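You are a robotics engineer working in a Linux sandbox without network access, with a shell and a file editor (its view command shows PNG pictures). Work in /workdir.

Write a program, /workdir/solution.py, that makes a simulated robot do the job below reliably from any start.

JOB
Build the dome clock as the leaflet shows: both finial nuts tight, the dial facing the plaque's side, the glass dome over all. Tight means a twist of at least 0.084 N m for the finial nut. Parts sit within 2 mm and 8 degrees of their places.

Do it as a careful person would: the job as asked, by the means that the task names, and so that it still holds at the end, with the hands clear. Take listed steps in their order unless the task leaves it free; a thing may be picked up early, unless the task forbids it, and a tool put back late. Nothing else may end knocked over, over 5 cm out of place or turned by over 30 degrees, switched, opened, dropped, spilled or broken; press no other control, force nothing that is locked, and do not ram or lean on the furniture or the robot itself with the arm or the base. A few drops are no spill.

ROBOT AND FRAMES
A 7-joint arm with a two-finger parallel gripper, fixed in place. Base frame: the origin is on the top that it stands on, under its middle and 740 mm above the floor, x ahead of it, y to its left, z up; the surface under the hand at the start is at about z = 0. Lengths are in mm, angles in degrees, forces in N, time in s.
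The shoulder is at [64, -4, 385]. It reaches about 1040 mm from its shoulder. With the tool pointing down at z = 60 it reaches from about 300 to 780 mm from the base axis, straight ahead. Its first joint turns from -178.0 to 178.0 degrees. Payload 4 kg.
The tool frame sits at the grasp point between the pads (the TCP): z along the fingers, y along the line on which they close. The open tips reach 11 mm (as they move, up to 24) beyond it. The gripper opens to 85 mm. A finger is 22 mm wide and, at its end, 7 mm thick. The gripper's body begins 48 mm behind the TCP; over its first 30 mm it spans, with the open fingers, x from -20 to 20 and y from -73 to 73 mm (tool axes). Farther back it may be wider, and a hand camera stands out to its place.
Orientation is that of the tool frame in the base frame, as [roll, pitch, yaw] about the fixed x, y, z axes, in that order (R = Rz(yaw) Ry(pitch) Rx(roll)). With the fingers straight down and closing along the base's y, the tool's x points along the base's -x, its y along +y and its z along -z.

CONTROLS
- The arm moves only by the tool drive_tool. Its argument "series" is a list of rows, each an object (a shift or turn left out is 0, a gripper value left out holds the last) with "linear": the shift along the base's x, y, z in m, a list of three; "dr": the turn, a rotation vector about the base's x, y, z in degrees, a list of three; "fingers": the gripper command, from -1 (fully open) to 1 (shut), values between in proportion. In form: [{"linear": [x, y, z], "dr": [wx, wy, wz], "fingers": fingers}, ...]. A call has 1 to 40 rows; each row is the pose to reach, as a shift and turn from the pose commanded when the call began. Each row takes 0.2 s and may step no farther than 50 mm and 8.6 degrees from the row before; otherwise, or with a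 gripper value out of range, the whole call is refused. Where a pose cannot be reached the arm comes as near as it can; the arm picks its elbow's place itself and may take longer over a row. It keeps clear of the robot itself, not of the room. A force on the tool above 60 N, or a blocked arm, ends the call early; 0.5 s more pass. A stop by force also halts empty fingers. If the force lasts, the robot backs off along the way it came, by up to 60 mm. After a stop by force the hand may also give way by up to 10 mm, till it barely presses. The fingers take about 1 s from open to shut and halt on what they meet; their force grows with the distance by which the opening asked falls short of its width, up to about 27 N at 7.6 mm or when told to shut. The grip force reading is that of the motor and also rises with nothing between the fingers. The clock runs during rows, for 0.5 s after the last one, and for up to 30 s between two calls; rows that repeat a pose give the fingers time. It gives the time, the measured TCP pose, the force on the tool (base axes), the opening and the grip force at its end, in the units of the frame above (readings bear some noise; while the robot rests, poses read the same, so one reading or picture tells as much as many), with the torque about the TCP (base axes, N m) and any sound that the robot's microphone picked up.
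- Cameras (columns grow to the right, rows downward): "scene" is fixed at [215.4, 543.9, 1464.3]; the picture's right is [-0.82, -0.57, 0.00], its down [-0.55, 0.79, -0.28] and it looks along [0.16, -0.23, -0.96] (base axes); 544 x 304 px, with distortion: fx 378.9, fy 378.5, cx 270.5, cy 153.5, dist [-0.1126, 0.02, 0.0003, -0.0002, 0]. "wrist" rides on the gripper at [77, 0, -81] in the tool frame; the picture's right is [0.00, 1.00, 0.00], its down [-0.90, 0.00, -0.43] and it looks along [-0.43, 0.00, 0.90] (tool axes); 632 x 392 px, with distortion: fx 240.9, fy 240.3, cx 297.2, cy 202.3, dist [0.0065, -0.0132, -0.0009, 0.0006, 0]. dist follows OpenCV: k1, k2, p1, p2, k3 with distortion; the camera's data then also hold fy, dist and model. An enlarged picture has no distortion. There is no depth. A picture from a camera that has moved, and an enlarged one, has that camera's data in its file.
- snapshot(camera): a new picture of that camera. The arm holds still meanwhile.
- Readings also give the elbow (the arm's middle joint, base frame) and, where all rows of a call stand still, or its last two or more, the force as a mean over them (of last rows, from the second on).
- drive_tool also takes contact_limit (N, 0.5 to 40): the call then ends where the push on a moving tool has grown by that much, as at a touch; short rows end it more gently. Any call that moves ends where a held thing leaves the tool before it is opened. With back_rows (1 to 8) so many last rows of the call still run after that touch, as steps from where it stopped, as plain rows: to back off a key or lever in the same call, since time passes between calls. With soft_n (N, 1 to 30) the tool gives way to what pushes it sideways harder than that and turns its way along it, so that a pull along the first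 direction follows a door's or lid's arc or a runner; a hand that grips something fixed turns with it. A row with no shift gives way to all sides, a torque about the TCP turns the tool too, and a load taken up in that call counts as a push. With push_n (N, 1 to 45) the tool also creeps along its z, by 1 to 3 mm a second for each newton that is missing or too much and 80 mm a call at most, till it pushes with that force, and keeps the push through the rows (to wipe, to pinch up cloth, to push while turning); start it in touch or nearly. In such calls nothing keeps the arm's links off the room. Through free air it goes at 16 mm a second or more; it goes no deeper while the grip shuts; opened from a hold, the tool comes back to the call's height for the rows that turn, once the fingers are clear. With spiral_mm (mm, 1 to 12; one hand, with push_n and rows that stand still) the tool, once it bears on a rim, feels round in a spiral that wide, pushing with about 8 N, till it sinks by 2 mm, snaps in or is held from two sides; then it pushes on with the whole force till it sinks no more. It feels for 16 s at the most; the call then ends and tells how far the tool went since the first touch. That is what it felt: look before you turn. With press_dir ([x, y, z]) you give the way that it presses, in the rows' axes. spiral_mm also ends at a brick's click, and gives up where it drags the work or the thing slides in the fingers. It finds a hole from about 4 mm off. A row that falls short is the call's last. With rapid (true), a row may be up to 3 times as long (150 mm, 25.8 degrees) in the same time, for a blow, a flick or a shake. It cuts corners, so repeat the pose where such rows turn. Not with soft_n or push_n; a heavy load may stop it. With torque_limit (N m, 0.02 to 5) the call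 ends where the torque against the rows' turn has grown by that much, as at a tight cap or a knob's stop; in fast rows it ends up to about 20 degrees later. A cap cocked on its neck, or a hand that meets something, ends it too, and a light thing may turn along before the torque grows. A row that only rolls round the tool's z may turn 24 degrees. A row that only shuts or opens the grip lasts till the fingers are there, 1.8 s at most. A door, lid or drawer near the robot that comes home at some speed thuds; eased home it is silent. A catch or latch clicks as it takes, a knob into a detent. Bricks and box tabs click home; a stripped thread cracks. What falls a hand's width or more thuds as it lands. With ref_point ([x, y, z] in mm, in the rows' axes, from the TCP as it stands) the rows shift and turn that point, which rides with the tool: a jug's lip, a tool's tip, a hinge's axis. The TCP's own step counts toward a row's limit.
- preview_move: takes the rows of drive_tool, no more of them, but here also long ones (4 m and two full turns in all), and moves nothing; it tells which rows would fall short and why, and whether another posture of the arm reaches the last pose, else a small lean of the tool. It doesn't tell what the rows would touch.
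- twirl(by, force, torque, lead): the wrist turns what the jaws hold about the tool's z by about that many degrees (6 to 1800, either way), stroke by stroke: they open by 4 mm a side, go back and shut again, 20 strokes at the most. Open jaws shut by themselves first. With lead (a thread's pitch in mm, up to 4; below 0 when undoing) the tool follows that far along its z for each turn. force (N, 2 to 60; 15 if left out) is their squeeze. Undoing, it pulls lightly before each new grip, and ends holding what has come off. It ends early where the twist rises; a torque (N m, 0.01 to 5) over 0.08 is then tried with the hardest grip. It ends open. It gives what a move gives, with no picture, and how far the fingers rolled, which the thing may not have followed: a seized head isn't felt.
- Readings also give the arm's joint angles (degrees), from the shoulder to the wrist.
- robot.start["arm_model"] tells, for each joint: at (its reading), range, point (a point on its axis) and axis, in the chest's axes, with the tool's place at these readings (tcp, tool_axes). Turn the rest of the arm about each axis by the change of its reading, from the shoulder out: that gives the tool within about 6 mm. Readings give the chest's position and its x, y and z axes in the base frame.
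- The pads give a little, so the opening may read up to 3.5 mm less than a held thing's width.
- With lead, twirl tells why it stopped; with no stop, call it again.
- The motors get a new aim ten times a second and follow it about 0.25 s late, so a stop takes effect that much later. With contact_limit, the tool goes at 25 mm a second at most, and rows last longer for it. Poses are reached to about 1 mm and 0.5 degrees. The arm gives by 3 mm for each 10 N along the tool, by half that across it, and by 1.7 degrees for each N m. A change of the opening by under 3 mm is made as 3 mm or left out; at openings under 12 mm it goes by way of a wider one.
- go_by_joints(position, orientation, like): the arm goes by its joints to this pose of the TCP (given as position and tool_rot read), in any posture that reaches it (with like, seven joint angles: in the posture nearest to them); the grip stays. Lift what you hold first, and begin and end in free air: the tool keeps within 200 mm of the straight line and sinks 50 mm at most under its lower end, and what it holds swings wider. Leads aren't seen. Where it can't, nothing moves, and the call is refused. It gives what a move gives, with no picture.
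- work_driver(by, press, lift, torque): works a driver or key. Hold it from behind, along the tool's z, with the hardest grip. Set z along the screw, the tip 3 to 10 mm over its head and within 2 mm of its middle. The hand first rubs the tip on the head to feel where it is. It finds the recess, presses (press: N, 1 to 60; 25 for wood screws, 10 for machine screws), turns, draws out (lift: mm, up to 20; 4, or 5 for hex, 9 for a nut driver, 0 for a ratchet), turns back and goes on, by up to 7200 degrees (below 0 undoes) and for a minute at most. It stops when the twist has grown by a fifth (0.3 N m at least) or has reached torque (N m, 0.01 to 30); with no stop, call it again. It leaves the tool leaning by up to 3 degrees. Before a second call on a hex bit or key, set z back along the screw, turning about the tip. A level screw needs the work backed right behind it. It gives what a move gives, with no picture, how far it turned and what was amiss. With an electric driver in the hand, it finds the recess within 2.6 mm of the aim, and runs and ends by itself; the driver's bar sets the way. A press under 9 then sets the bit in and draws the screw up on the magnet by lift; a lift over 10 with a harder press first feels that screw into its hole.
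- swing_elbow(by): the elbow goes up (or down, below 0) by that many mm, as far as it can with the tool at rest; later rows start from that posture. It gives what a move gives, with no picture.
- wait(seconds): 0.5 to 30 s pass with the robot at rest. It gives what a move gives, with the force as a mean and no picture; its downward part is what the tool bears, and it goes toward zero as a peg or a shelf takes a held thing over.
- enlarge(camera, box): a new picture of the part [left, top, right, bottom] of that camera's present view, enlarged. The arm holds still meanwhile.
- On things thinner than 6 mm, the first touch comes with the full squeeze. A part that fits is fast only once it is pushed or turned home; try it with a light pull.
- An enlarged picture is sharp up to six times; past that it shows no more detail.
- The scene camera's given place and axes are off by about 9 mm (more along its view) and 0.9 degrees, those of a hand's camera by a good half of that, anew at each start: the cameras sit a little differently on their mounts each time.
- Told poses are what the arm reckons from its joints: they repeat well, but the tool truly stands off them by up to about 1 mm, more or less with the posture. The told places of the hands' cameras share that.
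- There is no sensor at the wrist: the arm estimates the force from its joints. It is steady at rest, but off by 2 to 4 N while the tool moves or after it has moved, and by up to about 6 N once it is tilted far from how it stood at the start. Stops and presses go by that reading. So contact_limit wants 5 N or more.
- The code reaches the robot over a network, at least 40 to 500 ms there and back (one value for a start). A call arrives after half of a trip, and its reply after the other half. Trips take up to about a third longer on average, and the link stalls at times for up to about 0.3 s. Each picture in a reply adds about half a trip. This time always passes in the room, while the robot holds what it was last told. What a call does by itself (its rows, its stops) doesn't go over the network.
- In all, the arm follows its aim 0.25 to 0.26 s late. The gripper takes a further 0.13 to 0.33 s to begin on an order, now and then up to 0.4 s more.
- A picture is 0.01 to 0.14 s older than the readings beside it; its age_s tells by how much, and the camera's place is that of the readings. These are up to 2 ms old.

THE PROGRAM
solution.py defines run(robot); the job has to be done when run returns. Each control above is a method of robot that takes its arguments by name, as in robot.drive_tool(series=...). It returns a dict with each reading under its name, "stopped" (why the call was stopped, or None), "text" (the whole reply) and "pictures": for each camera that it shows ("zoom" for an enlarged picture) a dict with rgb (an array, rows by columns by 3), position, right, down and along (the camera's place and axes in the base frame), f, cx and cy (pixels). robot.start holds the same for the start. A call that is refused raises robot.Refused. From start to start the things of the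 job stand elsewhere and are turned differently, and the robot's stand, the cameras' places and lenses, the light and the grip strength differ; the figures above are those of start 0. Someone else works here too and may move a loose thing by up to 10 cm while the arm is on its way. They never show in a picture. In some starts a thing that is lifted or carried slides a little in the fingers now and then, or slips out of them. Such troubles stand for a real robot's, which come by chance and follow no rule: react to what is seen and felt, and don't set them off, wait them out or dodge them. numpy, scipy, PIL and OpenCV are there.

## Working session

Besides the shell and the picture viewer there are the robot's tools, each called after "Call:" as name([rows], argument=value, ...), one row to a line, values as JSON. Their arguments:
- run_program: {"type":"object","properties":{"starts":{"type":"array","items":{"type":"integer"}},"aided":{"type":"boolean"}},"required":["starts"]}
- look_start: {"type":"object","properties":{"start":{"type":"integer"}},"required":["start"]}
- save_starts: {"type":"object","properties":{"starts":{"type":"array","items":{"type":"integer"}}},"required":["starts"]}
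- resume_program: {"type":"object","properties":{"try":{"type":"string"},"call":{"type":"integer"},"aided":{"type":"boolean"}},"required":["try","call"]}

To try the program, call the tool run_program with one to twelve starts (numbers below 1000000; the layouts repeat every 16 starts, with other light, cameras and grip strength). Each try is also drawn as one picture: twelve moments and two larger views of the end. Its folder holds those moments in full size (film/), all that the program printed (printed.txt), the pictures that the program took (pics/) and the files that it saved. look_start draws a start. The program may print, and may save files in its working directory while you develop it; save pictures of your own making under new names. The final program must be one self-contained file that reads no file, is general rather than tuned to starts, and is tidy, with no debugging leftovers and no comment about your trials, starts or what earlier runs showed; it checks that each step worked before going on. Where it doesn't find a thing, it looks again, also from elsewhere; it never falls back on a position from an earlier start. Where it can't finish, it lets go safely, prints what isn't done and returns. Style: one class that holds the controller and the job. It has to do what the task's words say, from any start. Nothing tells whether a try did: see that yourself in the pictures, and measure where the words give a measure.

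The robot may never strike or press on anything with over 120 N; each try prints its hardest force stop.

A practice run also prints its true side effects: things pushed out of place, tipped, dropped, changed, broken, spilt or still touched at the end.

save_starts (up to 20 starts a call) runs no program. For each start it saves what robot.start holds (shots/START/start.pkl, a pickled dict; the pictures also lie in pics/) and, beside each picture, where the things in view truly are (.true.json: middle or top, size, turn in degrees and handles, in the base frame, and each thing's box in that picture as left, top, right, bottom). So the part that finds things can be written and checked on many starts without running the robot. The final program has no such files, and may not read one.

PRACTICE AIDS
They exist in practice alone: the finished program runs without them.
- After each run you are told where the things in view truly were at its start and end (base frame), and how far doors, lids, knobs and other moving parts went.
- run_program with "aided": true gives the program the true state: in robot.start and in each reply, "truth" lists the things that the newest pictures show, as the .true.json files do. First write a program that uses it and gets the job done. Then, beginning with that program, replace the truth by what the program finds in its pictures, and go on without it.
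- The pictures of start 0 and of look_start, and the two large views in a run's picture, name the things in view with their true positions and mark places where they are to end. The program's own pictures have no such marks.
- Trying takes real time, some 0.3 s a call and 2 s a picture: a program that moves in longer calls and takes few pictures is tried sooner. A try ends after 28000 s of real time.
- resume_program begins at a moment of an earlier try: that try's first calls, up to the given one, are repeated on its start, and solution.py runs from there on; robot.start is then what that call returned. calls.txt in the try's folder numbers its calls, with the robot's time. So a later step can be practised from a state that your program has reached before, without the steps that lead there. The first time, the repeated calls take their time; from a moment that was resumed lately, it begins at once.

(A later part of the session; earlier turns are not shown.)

```bash
cd /workdir && cat dev/p6.py
```

```text
    def search(self):
        """Looks for the missing parts around the places where something was lost, and then all over the table."""
        self.withdraw()
        self.open_to(85)
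        while self.lost:
            place = self.lost.pop() * [1, 1, 0]
            self.floor = 190.0 if DOME in self.missing() else LOOSE_TOP
            views = self.look(place, 150, 4, 22, 400, but=self.things)
            self.scan(views, grid(-170, 170, -170, 170, 2.5, 0, shift(place)))
        if self.missing():
            self.scan(self.survey(), grid(-620, 620, -480, 480, 2.5, 0, self.mat))

    def lose(self, thing):
        """Forgets where a thing is, but not where to begin the search for it."""
        self.things.remove(thing)
        self.lost.append(carry(thing.pose, thing.kind.shape.middle))

    def loose(self, kind):
        """The loose part of a kind that is nearest to the hand, after a search if need be."""
        if not any(thing.kind is kind and thing.seat is None for thing in self.things):
            self.search()
        for thing in sorted(self.things, key=lambda thing: np.linalg.norm(thing.pose[:3, 3] - self.tool[:3, 3])):
            if thing.kind is kind and thing.seat is None:
                return thing
        raise Trouble(f"no {kind.name} was found")

    def note(self, thing, pose):
        """Notes a new pose of a thing; what is seated on it goes along."""
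        change, thing.pose = pose @ inverse(thing.pose), pose
        for other in self.things:
            if other.seat is not None and other.kind.host is thing.kind:
                self.note(other, change @ other.pose)

    def refit(self, thing, views, reach, slack):
        """Corrects the pose of a thing by some views, and tells whether they show it."""
        slack = (*slack[:5], slack[5] if thing.kind.period else 0.01)
        others = self.others(thing) + ([(self.held.kind.shape, self.tool @ self.grip.hold, 1.0)] if self.held else [])
        pose, share, length = fit(thing.kind.shape, thing.pose, views, others, np.geomspace(reach, 0.2, 5), slack)
        seen = share > SEEN and length > 10
        if seen:
            self.note(thing, pose)
        return seen

    # ------------------------------------------------------------------------------- planning

    def access(self, kind, grip, pose, cloud, rise):
        """How hard it is to have the hand on a thing at a pose and to rise from there, with the opening to use."""
        tool = pose @ inverse(grip.hold)
        joints, awkward = posture(tool, self.joints)
        best = Record(cost=np.inf)
        if joints is None or posture(shift(Z * rise) @ tool, joints)[0] is None or not passes(*limbs(joints)[:2], cloud):
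            return best
        own = carry(pose, kind.shape.cloud)
        for penalty, play, margin in ((30, 6, 1), (12, 9, 2), (0, 9, 4)):
            gap = max(grip.width + play, 13)
            if not (all(self.clear(tool, opening, cloud, margin, 1.0) for opening in (gap, grip.width))
                    and not touches(hand(round(gap)), tool, own, 1.0, 1.0)):
                break
            best = Record(cost=penalty + 0.3 * awkward + self.misgivings(tool), tool=tool, pose=pose, gap=gap, grip=grip)
        return best

    def goal(self, kind, seat):
        """The pose in which a part is to sit, given its seat on the base."""
        host = self.the(kind.host)
        return host.pose @ inverse(host.seat) @ seat

    def placing(self, kind, grip, seat, cloud):
        """The best way to put a part, held with some grip, on its seat, and from how high it has to drop there."""
        best = Record(cost=np.inf)
        if kind is NUT and not coaxial(grip):
            return best
        for drop in [2.5, 4] if kind is BALL else [0.7] + [drop for drop in (3, 6, 9) if drop < kind.entry - 4]:
            for pose in kind.variants(shift(Z * drop) @ self.goal(kind, seat)) if 3 * drop < best.cost else ():
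                way = self.access(kind, grip, pose, cloud, kind.entry + 25)
                way.cost, way.drop = way.cost + 3 * drop, drop
                best = min(best, way, key=lambda way: way.cost)
        return best

    def choose_grip(self, thing, estimate, outlook):
        """The best way to pick a thing up. What follows is judged by a quick estimate and by a thorough outlook."""
        kind, cloud = thing.kind, self.obstacles(but=[thing])
        poses = np.array(kind.variants(thing.pose))
        options = []
        for grip in grips(kind):
            bound = grip.cost + estimate(grip)
            tools = poses @ inverse(grip.hold)
            bottoms = (tools[:, 2, :3] @ hand(round(grip.width)).corners.T).min(axis=1) + tools[:, 2, 3]
            above = (bottoms > self.support(thing.pose[:3, 3], -8) + 1) & (tools[:, 2, 2] < -0.3) & (bound < np.inf)
            options += [(bound + 30 * abs(tools[i, 2, 1]) + self.dice.random(), grip, poses[i]) for i in np.nonzero(above)[0]]
        best, outlooks = Record(cost=np.inf), {}
        for bound, grip, pose in sorted(options, key=lambda option: option[0]):
            if bound > best.cost - 15 or len(outlooks) > 40:
                break
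            if outlooks.get(id(grip), 0) < np.inf:
                way = self.access(kind, grip, pose, cloud, 50)
                if bound + way.cost < best.cost:
                    if id(grip) not in outlooks:
                        outlooks[id(grip)] = outlook(grip, cloud)
                    way.cost += bound + outlooks[id(grip)]
                    best = min(best, way, key=lambda way: way.cost)
        return best

    def hindrance(self, points, but=()):
        """How much the hand would be hindered in handling a part from all sides at each of some places on the table."""
        out, cloud = np.linalg.norm((points - SHOULDER)[:, :2], axis=1), self.obstacles(but)[::4]
        space = (cdist(points[:, :2], cloud[:, :2]) - 0.7 * np.minimum(cloud[:, 2], 150)).min(axis=1)
        awkward = 0.25 * np.abs(out - 450) + 0.8 * np.maximum(bearing((points - SHOULDER).T) - 55, 0)
        return np.where(self.over_table(points, -70) & (out > 330) & (out < 640), awkward + np.maximum(90 - space, 0), np.inf)

    def free_spots(self):
        """Places on the table with room all around, the best first."""
        points = grid(-100, 700, -600, 700, 20).reshape(-1, 3)
        return points[np.argsort(self.hindrance(points) + 10 * self.dice.random(len(points)))]

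    # ------------------------------------------------------------------------------- handling

    def stereo(self, place, size):
        """Close views of a place from where the hand is and, if there is room, from a little to the side before."""
        here, cloud, views = self.aim, self.obstacles(), []
        for side in SIDES:
            aside = shift(Z * 15) @ here @ shift(0, 45 * side, 0)
            if all(self.clear(shift(Z * 15) @ here @ shift(0, step * side, 0), self.gap, cloud, 5, 5, self.grip)
                   for step in (9, 18, 27, 36, 45)) and posture(aside, self.joints)[0] is not None:
                self.rise(15)
                self.check(self.glide(aside))
                views.append(self.close_up(place, size))
                self.check(self.glide(shift(Z * 15) @ here))
                self.check(self.glide(here))
                break
        return views + [self.close_up(place, size)]

    def grasp(self, thing, way):
        """Closes the fingers on a thing, after a last look at where it is."""
        if way.cost == np.inf:
            raise Trouble(f"the hand cannot get at the {thing.kind.name}")
        kind, grip, thing.pose = thing.kind, way.grip, way.pose
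        self.withdraw()
        self.open_to(way.gap)
        self.travel(shift(Z * 25) @ way.tool)
        views = self.stereo(carry(thing.pose, kind.shape.middle), kind.shape.radius + 6)
        level = thing.pose[2, 2] > 0.9998
        seen = self.refit(thing, views, 2.5, (3, 3, 0.7, 0.1, 0.1, 5) if level or kind is BALL else (3, 3, 1, 4, 4, 4))
        if not seen:
            self.lose(thing)
            raise Trouble(f"the {kind.name} is no longer where it was")
        tool = thing.pose @ inverse(grip.hold)
        tool[2, 3] = max(tool[2, 3], way.tool[2, 3] - 0.5)
        self.check(self.lower(shift(Z * 15) @ tool, 5))
        self.check(self.lower(tool, 3))
        self.open_to(0)
        if not max(grip.width - 4.5, EMPTY) < self.gap < grip.width + 2.5:
            self.open_to(way.gap)
            self.lose(thing)
            raise Trouble(f"the fingers missed the {kind.name}")
        self.held, self.grip = thing, Record(hold=inverse(self.tool) @ thing.pose, width=grip.width)

    def pick(self, thing, way):
        self.grasp(thing, way)
        self.rise(22, 4)
        self.sight_held()

    def sight_held(self):
        """Measures how the held thing lies in the hand, where it may have slid. Returns the view."""
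        kind, expected = self.held.kind, self.tool @ self.grip.hold
        view = self.close_up(carry(expected, kind.shape.middle) - 4 * Z, kind.shape.radius + 10)
        pitch = 0.01 if kind is BALL else 1.0

        def settle(T, play):
            return fit(kind.shape, T, [view], self.others(), np.geomspace(0.6 + play / 3, 0.2, 5),
                       (play, 0.6, play, 0.5 * pitch, 4 * play * pitch, 0.5 * pitch), expected, axes=self.tool[:3, :3])

        pose, share, length = settle(expected, 0.7)
        if share < 0.4 or np.linalg.norm(pose[:3, 3] - expected[:3, 3]) > 1.5:
            pivot = self.tool @ shift(Z * (fingertip(self.grip.width) - 4))
            starts = [pivot @ shift(x, 0, z) @ turn(Y, tilt) @ inverse(pivot) @ expected
                      for x, z, tilt in product((0, 4, -4), (0, 4, -4, 8), (0,) if kind is BALL else (0, 12, -12))]
            pose, share, length = max((settle(T, 5) for T in starts), key=lambda result: result[1] * result[2])
        if share < SEEN or length < 10:
            raise Trouble(f"the {kind.name} is not seen in the fingers")
        self.grip.hold = inverse(self.tool) @ pose
        return view

    def let_go(self, gap):
        """Opens the fingers and rises clear of what they held."""
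        self.held = self.grip = None
        self.open_to(gap)
        self.rise(25, 5)

    def set_down(self):
        """Puts the held thing on a free spot, as upright as the hand can, and sees how it came to rest."""
        kind, cloud, spots = self.held.kind, self.obstacles(), self.free_spots()[:40:3]
        costs, heights = releases(kind, self.grip)
        best = Record(cost=np.inf)
        for i in np.argsort(costs)[:30]:
            for rank, spot in enumerate(spots):
                for towards in range(0, 360, 20) if costs[i] + 4 * rank < best.cost - 15 else ():
                    pose = pointing(towards, LEANS[i], Z * heights[i]) @ self.grip.hold
                    pose = shift(spot - carry(pose, kind.shape.middle) * [1, 1, 0]) @ pose
                    way = self.access(kind, self.grip, pose, cloud, 50)
                    way.cost, way.spot = way.cost + costs[i] + 4 * rank, spot
                    best = min(best, way, key=lambda way: way.cost)
        if best.cost == np.inf:
            raise Trouble(f"there is no place to set the {kind.name} down")
        self.travel(shift(Z * 15) @ best.tool)
        if self.lower(best.tool, 2) and self.tool[2, 3] > best.tool[2, 3] + 6:
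            raise Trouble(f"something is in the way of the {kind.name}")
        thing = self.held
        self.let_go(best.gap + 4)
        self.withdraw()
        self.open_to(85)
        if kind is not DOME:
            self.things.remove(thing)
            self.floor = kind.shape.radius
            thing = self.identify(best.spot, [kind], 8 + 1.3 * kind.shape.radius)
            self.floor = 0.0
        if thing:
            thing.staged = True
        else:
            self.lost.append(best.spot)
            self.search()

    def examine_ball(self, ball):
        """Looks all around a ball for its hole. One that shows no hole stands on it."""
        self.open_to(85)
        middle = carry(ball.pose, 7.5 * Z)
        views = self.look(middle, 12, 2, 35, 135, but=[ball]) + self.look(middle, 12, 6, 75, 135, but=[ball])
        if not self.refit(ball, views, 1.5, (2, 2, 0.7, 0.01, 0.01, 0.01)):
            self.lose(ball)
            raise Trouble("the ball is no longer where it was")
        middle = carry(ball.pose, 7.5 * Z)
        hole, plainness = find_hole(ball.pose, views, self.others(ball))
        ball.pose = shift(middle) @ swing(-Z, hole if plainness > 12 else -Z) @ shift(-7.5 * Z)

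    def staging(self, thing):
        """The best way to pick a thing up in order to set it down elsewhere."""
        return self.choose_grip(thing, lambda grip: releases(thing.kind, grip)[0].min(), lambda grip, cloud: 50)

    def make_room(self, thing):
        """Sets aside a loose part that keeps the hand from a thing."""
        options = []
        for other in list(self.things):
            distance = np.linalg.norm(other.pose[:2, 3] - thing.pose[:2, 3])
            if other is not thing and other.kind.holds and other.seat is None and distance < 260:
                self.things.remove(other)
                helps = self.staging(thing).cost < np.inf
                self.things.append(other)
                if helps or distance < 45 + other.kind.shape.radius and not other.staged:
                    options.append((distance - 300 * helps, other))
        for _, other in sorted(options, key=lambda option: option[0]):
            way = self.staging(other)
            if way.cost < np.inf:
                self.pick(other, way)
                return self.set_down()
        raise Trouble(f"the hand cannot get at the {thing.kind.name}")

    def fetch(self, kind, seat):
        """Takes a part of a kind with a grip that serves to put it on its seat, by way of a free spot if need be."""
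        for _ in range(6):
            thing = self.loose(kind)
            if kind is BALL and (thing.staged or self.hindrance(thing.pose[None, :3, 3], [thing])[0] < 35):
                thing.staged = True
                self.examine_ball(thing)
            upright = angle(thing.pose[:3, 2], Z) < 3 and (kind is not BALL or thing.staged)
            direct = staging = Record(cost=np.inf)
            if upright or kind in (CARRIER, CREST):
                direct = self.choose_grip(thing, lambda grip: 0.4 * abs(grip.pitch),
                                          lambda grip, cloud: self.placing(kind, grip, seat, cloud).cost)
            if direct.cost > 70 and not (thing.staged and direct.cost < np.inf):
                staging = self.staging(thing)
            if min(direct.cost, staging.cost) == np.inf:
                self.make_room(thing)
                continue
            self.pick(thing, direct if direct.cost < staging.cost else staging)
            if direct.cost < staging.cost:
                return thing
            self.set_down()
        raise Trouble(f"the {kind.name} could not be turned upright")
```

```bash
cd /workdir && cat dev/p7.py dev/p4b.py dev/patch.py dev/mk.sh dev/ed.py dev/sv.py
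```

```text
    # ------------------------------------------------------------------------------- building

    def sight_base(self):
        """Measures where the base stands."""
        base = self.the(BASE)
        if not self.refit(base, [self.close_up(carry(base.pose, 40 * Z), 75)], 2.5, (2, 2, 0.7, 0.15, 0.15, 2)):
            self.find_clock()
            raise Trouble("the base is not where it was")

    def over_seat(self, seat, height):
        """The tool's pose that puts the held part at a height over its seat."""
        kind = self.held.kind
        return shift(Z * height) @ kind.nearest(self.goal(kind, seat), self.tool @ self.grip.hold) @ inverse(self.grip.hold)

    def engage(self, seat, above, below):
        """Lines the held part up by sight just above some height over its seat, and lowers it gently to another."""
        host = self.the(self.held.kind.host)
        for nudge in (0, 0, 0.8, -0.8):
            for height in (above + 4, above + 1.8):
                view = self.sight_held()
                self.sight_base()
                self.refit(host, [view], 1.0, (0.5, 0.5, 0.4, 0.1, 0.1, 10 if host.kind is CARRIER else 0.5))
                self.check(self.glide(self.over_seat(seat, height), 2))
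            aside = shift(nudge * unit(self.tool[:3, 0] * [1, 1, 0]))
            if not self.glide(aside @ self.over_seat(seat, below), 0.7, contact_limit=6):
                return
            self.check(self.glide(self.over_seat(seat, above + 7), 3))
        raise Trouble(f"the {self.held.kind.name} does not go on")

    def insert(self, seat):
        """Puts the held part on its seat. A nut stays in the fingers, on the end of its rod."""
        kind = self.held.kind
        way = self.placing(kind, self.grip, seat, self.obstacles())
        if way.cost == np.inf:
            raise Trouble(f"the {kind.name} cannot be put in place as it is held")
        above = shift(Z * (kind.entry + 9 - way.drop)) @ way.tool
        sunk = -lowest(BASE.shape, OVER) - lowest(kind.shape, above @ self.grip.hold)
        if sunk > 0 and self.reach(shift(Z * (sunk + 15)) @ above):
            self.sight_base()
        self.travel(above)
        self.engage(seat, kind.entry, max(kind.entry - 4, way.drop))
        if kind is DOME:
            self.check(self.lower(self.over_seat(seat, DOME_ENTRY + 9), 4))
            self.engage(seat, DOME_ENTRY, DOME_ENTRY - 4)
        if kind is not NUT:
            if kind.entry - 4 > way.drop + 0.9:
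                self.lower(self.over_seat(seat, way.drop), 3 if kind.entry > 20 else 1)
            self.let_go(way.gap)

    def sits(self, thing, seat):
        """Whether a part is known to be on a seat."""
        goal = thing.kind.nearest(self.goal(thing.kind, seat), thing.pose)
        off = carry(thing.pose, thing.kind.shape.middle) - carry(goal, thing.kind.shape.middle)
        return np.linalg.norm(off) < 1.8 and np.linalg.norm(twist(goal, thing.pose)) < 6

    def confirm(self, thing, seat):
        """Looks whether a part is on its seat, from several sides if there is doubt, and notes where it is."""
        kind = thing.kind
        goal = kind.nearest(self.goal(kind, seat), thing.pose)
        middle, size = carry(goal, kind.shape.middle), kind.shape.radius + 10
        views = [self.close_up(middle, size)]
        for reach, slack in ((1.5, (0.5, 0.5, 3, 2, 2, 5)), (4, (3, 3, 8, 10, 10, 10))):
            thing.pose = goal
            seen = self.refit(thing, views, reach, slack)
            if seen and self.sits(thing, seat):
                thing.seat = inverse(self.goal(kind, np.eye(4))) @ goal
                return
            if len(views) == 1:
                views += self.look(middle, size, 3, 55, 140 + size, but=[thing], seen=views)
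        if not seen:
            self.lose(thing)
        raise Trouble(f"the {kind.name} is not on its seat")

    def tighten(self, nut, seat):
        """Screws a nut down until it no longer yields to the tightening torque."""
        if not self.held:
            self.grasp(nut, self.choose_grip(nut, lambda grip: 0 if coaxial(grip) else np.inf, lambda grip, cloud: 0))
        hold, self.held, self.grip = self.grip.hold, None, None
        for _ in range(10):
            reply = self.robot.twirl(by=1200, force=20, torque=TORQUE, lead=PITCH)
            stopped, rolled, goal = self.read(reply), reply["fingers rolled"], self.goal(NUT, seat)
            nut.pose = shift(Z * max(nut.pose[2, 3] - goal[2, 3] - PITCH * rolled / 360, 0)) @ goal
            if self.gap <= EMPTY or not self.refit(nut, [self.close_up(carry(nut.pose, 8 * Z), 22)], 4, (0.3, 0.3, 5, 1, 1, 0)):
                self.lose(nut)
                raise Trouble("the finial nut is not on its rod")
            if "torque asked" in (stopped or "") and rolled < 20:
                return self.let_go(self.gap)
            self.lower(shift(Z) @ NUT.nearest(nut.pose, self.tool @ hold) @ inverse(hold), 2)
        raise Trouble("the finial nut does not get tight")

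    def square_carrier(self):
        """Turns the carrier back to its place, since it turns freely as the balls go on."""
        base, carrier = self.the(BASE), self.the(CARRIER)
        for _ in range(4):
            views = self.look(carry(base.pose, 35 * Z), 70, 2, 20, 230, but=self.clock())
            if not (self.refit(base, views, 2.5, (2, 2, 0.7, 0.15, 0.15, 2))
                    and self.refit(carrier, views, 2.5, (0.5, 0.5, 0.5, 0.5, 0.5, 15))):
                self.find_clock()
                raise Trouble("the pendulum carrier is not seen in its cup")
            if abs(wrap(bearing((inverse(base.pose) @ carrier.pose)[:3, 0]), 90)) < 1.5:
                return
            way = self.choose_grip(carrier, lambda grip: abs(grip.pitch), lambda grip, cloud: 0)
            self.grasp(carrier, way)
            axis, before = shift(carrier.pose[:3, 3]), carrier.pose
            error = wrap(bearing((inverse(base.pose) @ carrier.pose)[:3, 0]), 90)
            self.glide(axis @ turn(Z, -error) @ inverse(axis) @ self.aim)
            after, carrier.pose = carrier.pose, before
            self.note(carrier, after)
            self.let_go(way.gap)

    def assemble(self, kind, seat):
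        """Takes a step of the leaflet and checks it. After a mishap the part may be on its seat, or its rod, already."""
        if kind in (PLINTH, PLATFORM) and not any(thing.kind is kind for thing in self.clock()):
            self.square_carrier()
        seats = [shift(Z * height) @ seat for height in np.arange(kind.entry if kind is NUT else 1)]
        for thing in self.things:
            if thing.kind is kind and thing.seat is None and any(self.sits(thing, place) for place in seats):
                break
        else:
            thing = self.fetch(kind, seat)
            self.insert(seat)
        if kind is NUT:
            self.tighten(thing, seat)
        self.confirm(thing, seat)

    def recover(self):
        """Gets the hand clear and empty after a mishap, and finds what was lost in it."""
        self.floor = 0.0
        self.withdraw()
        if self.held:
            self.set_down()
        if self.lost:
            self.search()

    def retire(self):
        """Leaves the hand empty and well clear of everything."""
        self.recover()
        self.glide(shift(Z * 60) @ self.aim)

    def attempt(self, step, *arguments):
        """Tries a step several times, and tells whether it has worked."""
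        for failures in range(8):
            try:
                if failures:
                    self.recover()
                step(*arguments)
                return True
            except (Trouble, self.robot.Refused) as trouble:
                print(f"A mishap: {trouble}.")
        return False

    def build(self):
        """Takes the steps of the leaflet in turn, and tells which of them are left undone."""
        steps = list(STEPS)
        if self.attempt(self.take_stock):
            while steps and self.attempt(self.assemble, *steps[0]):
                steps.pop(0)
        self.attempt(self.retire)
        print("Not fitted: " + ", ".join(kind.name for kind, _ in steps) + "." if steps else "The clock is built.")


def find_hole(ball, views, others):
    """The likeliest direction of a ball's hole, and how plainly the views show its rims there."""
    count = 4000
    tilt = np.arccos(np.linspace(-0.999, 0.9, count))
    axes = Rotation.from_euler("yz", np.column_stack([tilt, 2.39996 * np.arange(count)])).as_matrix().transpose(0, 2, 1)
    around = np.array([heading(degrees) for degrees in range(0, 360, 18)])
    rims = np.concatenate([radius * around - depth * Z for radius, depth in ((4, 7.5), (2.9, 7.5), (2.1, 6.7))]) @ axes
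    along = np.tile(np.cross(Z, around), (3, 1)) @ axes
    scores = np.zeros(count)
    for view in views:
        middle = carry(fit(BALL.shape, ball, [view], others, (1, 0.5, 0.25), (1, 1, 1, 0.1, 0.1, 0.1))[0], 7.5 * Z)
        eye = unit(view.pose[:3, 3] - middle)
        pixels, depth, normal = (values.reshape(count, 60, -1) for values in
                                 edge_geometry(view, shift(middle), rims.reshape(-1, 3), along.reshape(-1, 3)))
        scale = view.f / depth.mean()
        smooth = channels(view, 0.35 * scale)
        detail = (channels(view, 0.1 * scale) - smooth) / (smooth[..., :1] + 25)
        step = np.linalg.norm(np.subtract(*(sample(detail, pixels + s * 0.16 * scale * normal) for s in SIDES)), axis=-1)
        facing = (-axes[:, 2] @ eye > 0.15)[:, None] | ((rims @ eye > 0) & (np.arange(60) < 20))
        length = np.linalg.norm(np.cross(along, eye), axis=-1) * facing * (np.linalg.norm(np.cross(rims, eye), axis=-1) < 8)
        scores += np.sum(length * (step ** 2 / (step ** 2 + 0.05 ** 2) - 0.3), axis=1)
    return -axes[scores.argmax(), 2], scores.max()


# -------------------------------------------------------------------------------------- gripping

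LEANS = np.arange(-40, 70, 2)


@lru_cache(None)
def grips(kind):
    """The ways to hold a kind of thing: its pose in the hand, its width there, and how poor a grip that is."""
    ways = []
    for (point, across, width, depths), pitch, offset in product(kind.holds, range(-150, 151, 5), (0, 3.5, -3.5, 7, -7)):
        for depth, skew in product(depths, (0, 18, -18) if kind is NUT else (0,)):
            hold = (shift(offset, 0, fingertip(width) - depth) @ turn(Y, 180 + pitch) @ turn(X, skew)
                    @ turn(Z, 90 - across) @ shift(-point))
            x, y, z = carry(hold, kind.shape.cloud).T
            askew = 0.17 * abs(skew)
            if not np.any((abs(x) < 12) & (abs(y) > (width + askew) / 2 + 1.5) & (z < fingertip(width) + 1)):
                cost = (0.2 * offset ** 2 + 12 * (depths[0] / depth - 1) + 0.1 * abs(pitch) + 3 * abs(skew)
                        + 20 * (width != kind.holds[0][2]))
                ways.append(Record(hold=hold, width=width + askew, pitch=pitch, cost=cost))
    return ways


def coaxial(grip):
    """Whether a grip holds a thing so that the wrist turns it about its own axis."""
    return abs(grip.hold[0, 3]) < 1.5 and angle(grip.hold[:3, 2], -Z) < 4


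def lowest(shape, T):
    return (shape.corners @ T[2, :3]).min() + T[2, 3]


@lru_cache(None)
def undersides(width):
    """For each lean of the tool, which way is up in the hand, and how far the hand reaches down as it lets go."""
    tools = [pointing(0, lean) for lean in LEANS]
    return np.array([T[2, :3] for T in tools]), np.array([lowest(hand(round(width)), T) for T in tools])


def releases(kind, grip):
    """For each lean of the tool, how badly a held thing would stand if set down so, and the TCP's height for that."""
    ups, hand_bottom = undersides(grip.width)
    bottom = (carry(grip.hold, kind.shape.corners) @ ups.T).min(axis=0)
    tilt = np.degrees(np.arccos(np.clip(ups @ grip.hold[:3, 2], -1, 1)))
    drop = np.maximum(bottom - hand_bottom + 1.3, 0.5)
    cost = np.where(tilt <= kind.settles, 30 * tilt / kind.settles, 100 + np.abs(tilt - 80) / 2)
    return cost + 4 * drop ** 2 + 0.1 * np.abs(LEANS), drop - bottom

import pickle,time,sys,traceback
np.set_printoptions(suppress=True,precision=2,linewidth=170)
ALL=[BASE,CUP,CARRIER,BALL,PLINTH,COLUMN,PLATFORM,NUT,MOVEMENT,CREST,DOME,LEFT_BOARD,RIGHT_BOARD,LEAFLET,STAND];KN={k.name:k for k in ALL}
class Spy:
    def __init__(s,robot): s.r=robot;s.n=0;s.start=robot.start;s.Refused=robot.Refused;s.truth={};s.f=open('log.txt','w',buffering=1);s.last=None;s.known={}
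    def log(s,*a): print(f'[{s.n}]',*a,file=s.f)
    def __getattr__(s,name):
        def call(**k):
            s.n+=1
            try: r=getattr(s.r,name)(**k)
            except s.Refused as e: s.log(name,'REFUSED',e);raise
            if 'truth' in r:
                s.truth=r['truth']
                for t in s.truth:
                    old=s.known.setdefault(t['name'],[]);p=np.array(t['centre'],float)
                    if not any(np.linalg.norm(p-o)<10 for o in old) and not(s.c.held and np.linalg.norm(p-s.c.held.pose[:3,3])<330 and s.c.held.kind.name.split()[-1] in t['name']):
                        if s.n>60: s.log('  NEWPOS',t['name'],p,'tilt',t['tilt'],'nearest old',min([int(np.linalg.norm(p-o)) for o in old],default=-1),'tool',s.c.tool[:3,3].round())
                        old.append(p)
            if 'position' in r:
                s.last=r;extra={a:b for a,b in k.items() if a not in('series','position','orientation','like')}
                s.log(' .',name[:5],len(k.get('series',[])),extra or '',r['position'],r['tool_rot'],'F',r['contact_force'],'g',r['finger_gap'],'q',[round(x) for x in r['joint angles']],'t',r['clock'],*(['STOP',r['stopped']] if r['stopped'] else []),*[f'{a}={r[a]}' for a in r if 'sound' in a or 'heard' in a])
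                if name not in('drive_tool','go_by_joints') or r['stopped']: s.log('   TEXT',r['text'][:700].replace('\n',' | '))
            return r
        return call
def state(c):
    return dict(things=[(t.kind.name,t.pose.copy(),t.seat,t.staged) for t in c.things],held=c.things.index(c.held) if c.held in c.things else None,grip=c.grip and dict(vars(c.grip)),
        tool=c.tool,gap=c.gap,**{a:getattr(c,a,None) for a in('correction','mat','wood','table','mount','wall','aim','floor','lost','joints')})
def instrument(c,spy):
    G=globals();out=open('fits.pkl','wb')
    class LOG:
        def append(e): pickle.dump(e,out);out.flush()
    pic=c.picture
    def picture(*a,**k):
        v=pic(*a,**k);v.name=spy.n;v.tool=c.tool;v.gap=c.gap
        if c.held: spy.log('  off aim',(c.tool-c.aim)[:3,3],twist(c.aim,c.tool))
        return v
    c.picture=picture
    PNG=set()
    def pv(v):
        png=None if v.name in PNG else cv2.imencode('.png',v.rgb)[1];PNG.add(v.name)
        return dict(png=png,name=v.name,pose=v.pose,told=v.told,f=v.f,centre=v.centre,tool=v.tool,gap=v.gap)
    f0=G['fit'];f1=G['recognise'];f2=G['find_hole']
    def fit(shape,T,views,*a,**k):
        r=f0(shape,T,views,*a,**k);who=sys._getframe(1).f_code.co_name
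        if who in('refit','settle'):
            kind=[x for x in ALL if x.shape is shape][0];d=r[0][:3,3]-T[:3,3];w=twist(T,r[0])
            if who=='settle': d=d@c.tool[:3,:3];w=w@c.tool[:3,:3]
            if who=='settle' and sys._getframe(2).f_code.co_name!='sight_held': return r
            spy.log('  fit',who,kind.name,[v.name for v in views],'d',d,'w',w,f'share {r[1]:.2f} len {r[2]:.0f}')
            s=state(c);LOG.append(dict(n=spy.n,who=who,kind=kind.name,prior=T,pose=r[0],share=r[1],views=[pv(v) for v in views],state=s,truth=spy.truth))
        return r
    def recognise(kinds,spots,views,others,wood):
        r=f1(kinds,spots,views,others,wood)
        spy.log('  recognise',[v.name for v in views],r and f'{r.kind.name} {carry(r.pose,r.kind.shape.middle)} tilt {angle(r.pose[:3,2],Z):.0f} share {r.share:.2f}')
        s=state(c);LOG.append(dict(n=spy.n,who='recognise',kinds=[k.name for k in kinds],spots=spots,kind=r and r.kind.name,pose=r and r.pose,views=[pv(v) for v in views],state=s,truth=spy.truth))
        return r
    def find_hole(ball,views,others):
        r=f2(ball,views,others);tr=[t['tilt'] for t in spy.truth if 'ball' in t['name'] and np.linalg.norm(t['centre']-ball[:3,3])<14]
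        spy.log('  hole',f'tilt {angle(r[0],-Z):.0f} az {bearing(r[0]):.0f} score {r[1]:.1f} truth',tr)
        s=state(c);LOG.append(dict(n=spy.n,who='hole',kind=BALL.name,pose=ball,views=[pv(v) for v in views],state=s,truth=spy.truth))
        return r
    G.update(fit=fit,recognise=recognise,find_hole=find_hole)
    def wrapm(name,show):
        m=getattr(c,name)
        def w(*a,**k):
            if name in('assemble','insert','tighten','set_down','search','examine_ball'): pickle.dump(dict(state(c),lenses=c.lenses),open(f'state_{spy.n}.pkl','wb'))
            spy.log('==',name,show(*a),f'cpu {time.process_time():.0f}')
            try: return m(*a,**k)
            except Trouble as e: spy.log('!! TROUBLE in',name,e);raise
        setattr(c,name,w)
    def way(w): T=w.tool;return f"c{w.cost:.0f} pitch{w.grip.pitch} hold{w.grip.hold[:3,3]} gap{w.gap} lean{np.degrees(np.arcsin(T[2,0])):.0f}/{np.degrees(np.arcsin(T[2,1])):.0f}"
    wrapm('assemble',lambda k,s:k.name);wrapm('pick',lambda t,w:f'{t.kind.name} {t.pose[:3,3]} tilt {angle(t.pose[:3,2],Z):.0f} '+way(w));wrapm('insert',lambda s:c.held.kind.name)
    for n in('set_down','tighten','recover','survey','take_stock','square_carrier','search','examine_ball','find_clock','make_room'): wrapm(n,lambda *a:'')
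    m0=c.confirm
    def confirm(t,seat):
        try: m0(t,seat)
        finally: g=t.kind.nearest(c.goal(t.kind,seat),t.pose);spy.log('  SEATED',t.kind.name,t.seat is not None,carry(t.pose,t.kind.shape.middle)-carry(g,t.kind.shape.middle),twist(g,t.pose))
    c.confirm=confirm
    return LOG
def run(robot):
    spy=Spy(robot)
    if RESUME:
        s=pickle.load(open(RESUME,'rb'));spy.start=dict(robot.start,pictures=s['lenses']);spy.n=int(RESUME.split('_')[-1][:-4])
    c=spy.c=Clockmaker(spy)
    if RESUME:
        for a in('correction','mat','wood','table','mount','wall','aim'): setattr(c,a,s[a])
        c.wood=tuple(c.wood);c.things=[];c.lost=s.get('lost') or []
        for n,T,seat,st in s['things']: t=Thing(KN[n],T);t.seat=seat;t.staged=st;c.things.append(t)
        if s['held'] is not None: c.held=c.things[s['held']];c.grip=Record(**s['grip'])
    LOG=instrument(c,spy)
    try: main(c)
    except SystemExit: pass
    except Exception: traceback.print_exc(file=sys.stdout)
    for t in spy.truth: spy.log('END',t['name'],t['centre'],t['yaw'],t['tilt'])
    import resource;print('MB',resource.getrusage(0).ru_maxrss//1024,'calls',spy.n,'cpu',round(time.process_time()))
def main(c):
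    if not RESUME: return c.build()
    steps=STEPS[len(c.clock())-1:]
    if c.held or c.lost: c.attempt(c.recover)
    while steps and c.attempt(c.assemble,*steps[0]): steps.pop(0)
    c.attempt(c.retire);print('left',len(steps))
#!/bin/bash
# usage: mk.sh [state.pkl] [extra.py]
cd /workdir; { cat dev/p1.py dev/p2.py dev/p3.py dev/p4.py dev/p4b.py dev/p5.py dev/p6.py dev/p7.py dev/patch.py; echo "RESUME='$1'"; [ -n "$2" ] && cat $2; } > solution.py; python3 -m py_compile solution.py
OMP_NUM_THREADS=1 python3 dev/smoke.py
def sub(f,a,b,n=1):
    f=f if '/' in f else f'/workdir/dev/{f}.py'
    s=open(f).read();assert s.count(a)>=1,(f,a);open(f,'w').write(s.replace(a,b) if n==0 else s.replace(a,b,n))
exec(open('/workdir/dev/dv.py').read())
for f in ('p4','p4b'): exec(open(f'/workdir/dev/{f}.py').read())
exec(open('/workdir/dev/p5.py').read()+open('/workdir/dev/p6.py').read())
import pickle,time
def unpk(v,E=np.eye(4),name=''):
    return Record(rgb=cv2.imdecode(v['png'],1),told=v['told'],pose=v['told']@E if v['tool'] is not None else v['told'],f=v['f'],centre=v['centre'],cache={},weight=1.,name=name,
      blockers=[(hand(85,False),v['tool'],.8)] if v['tool'] is not None else [])
def SV(s,cal=True):
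    f=sorted(glob.glob(f'/workdir/runs/01[234]_start{s}/survey.pkl'))[-1]
    d=pickle.load(open(f,'rb'));E=np.eye(4);d=Record(**d)
    if cal: E,d.table=pickle.load(open(f'/workdir/dev/cal{s}.pkl','rb'))
    d.E=E;d.wide=[unpk(v,E,f'w{i}') for i,v in enumerate(d.wide)];d.views=[unpk(v,E,f'{s}:{i}') for i,v in enumerate(d.views)]
    return d
DEBUG=0
NAMES={'base':'dome clock base','platform':'clock platform','movement':'dome clock movement','crest':'dial crest'}
def offline(s):
    class R: pass
    r=R();r.start=pickle.load(open(f'/workdir/shots/{s%16}/start.pkl','rb'))
    c=Clockmaker(r);d=SV(s);c.mat,c.wood=find_mat(d.wide);c.correction=d.E;c.table=d.table
    return c,d
def compare(c,truth,quiet=True):
    out=[]
    for t in c.things:
        tr=[x for x in truth if x['name']==NAMES.get(t.kind.name,t.kind.name)]
        if not tr: continue
        w=carry(t.pose,t.kind.shape.corners);m=carry(t.pose,t.kind.shape.middle)
        x=min(tr,key=lambda x:np.linalg.norm(m-x['centre']));e=m-x['centre'];tilt=angle(t.pose[:3,2],Z)
        dy=wrap(bearing(t.pose[:3,0])-x['yaw'],t.kind.period) if t.kind.period and tilt<40 else 0
        bad=np.linalg.norm(e)>2.6 or (t.kind is not BALL and abs(tilt-x['tilt'])>6) or abs(dy)>4
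        if bad or not quiet: out.append(f"{t.kind.name} {m[:2].round()} e{e.round(1)} tilt {tilt:.0f}/{x['tilt']} dy {dy:.0f}")
    return out
ALL=[BASE,CUP,CARRIER,BALL,PLINTH,COLUMN,PLATFORM,NUT,MOVEMENT,CREST,DOME,LEFT_BOARD,RIGHT_BOARD,LEAFLET,STAND];KN={k.name:k for k in ALL}
def stock(s):
    f=sorted(glob.glob(f'/workdir/runs/*_start{s}/stock.pkl'))[-1];d=Record(**pickle.load(open(f,'rb')))
    for e in d.log+getattr(d,'balls',[]): e['views']=[unpk(v,d.E) for v in e['views']]
    return d
exec(open('/workdir/dev/p5.py').read()+open('/workdir/dev/p6.py').read()+open('/workdir/dev/p7.py').read())
def restore(path,joints=None):
    """A Clockmaker from a state pickle (or a state dict in fits.pkl)."""
    s=pickle.load(open(path,'rb')) if isinstance(path,str) else path
    c=Clockmaker(Record(start=pickle.load(open('/workdir/shots/0/start.pkl','rb'))))
    for a in('correction','mat','wood','table','mount','wall','aim','tool','gap'): setattr(c,a,s[a])
    c.things=[];c.wood=tuple(c.wood)
    for n,T,seat,st in s['things']: t=Thing(KN[n],T);t.seat=seat;t.staged=st;c.things.append(t)
    if s['held'] is not None: c.held=c.things[s['held']];c.grip=Record(**s['grip'])
    q=s.get('joints')
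    if q is None: q=posture(c.aim,c.joints)[0]
    if q is not None: c.joints=q
    return c
def fits(run):
    f=open(glob.glob(f'/workdir/runs/{run}*/fits.pkl')[0],'rb');L=[];P={}
    while True:
        try: e=pickle.load(f)
        except Exception: break
        if isinstance(e,list): return e
        for v in e['views']: v['png']=P.setdefault(v['name'],v['png'])
        L.append(e)
    return L
def mkviews(e):
    return [Record(rgb=cv2.imdecode(v['png'],1),told=v['told'],pose=v['pose'],f=v['f'],centre=v['centre'],cache={},name=str(v['name']),blockers=[(hand(round(v['gap']),False),v['tool'],.8)]) for v in e['views']]
```

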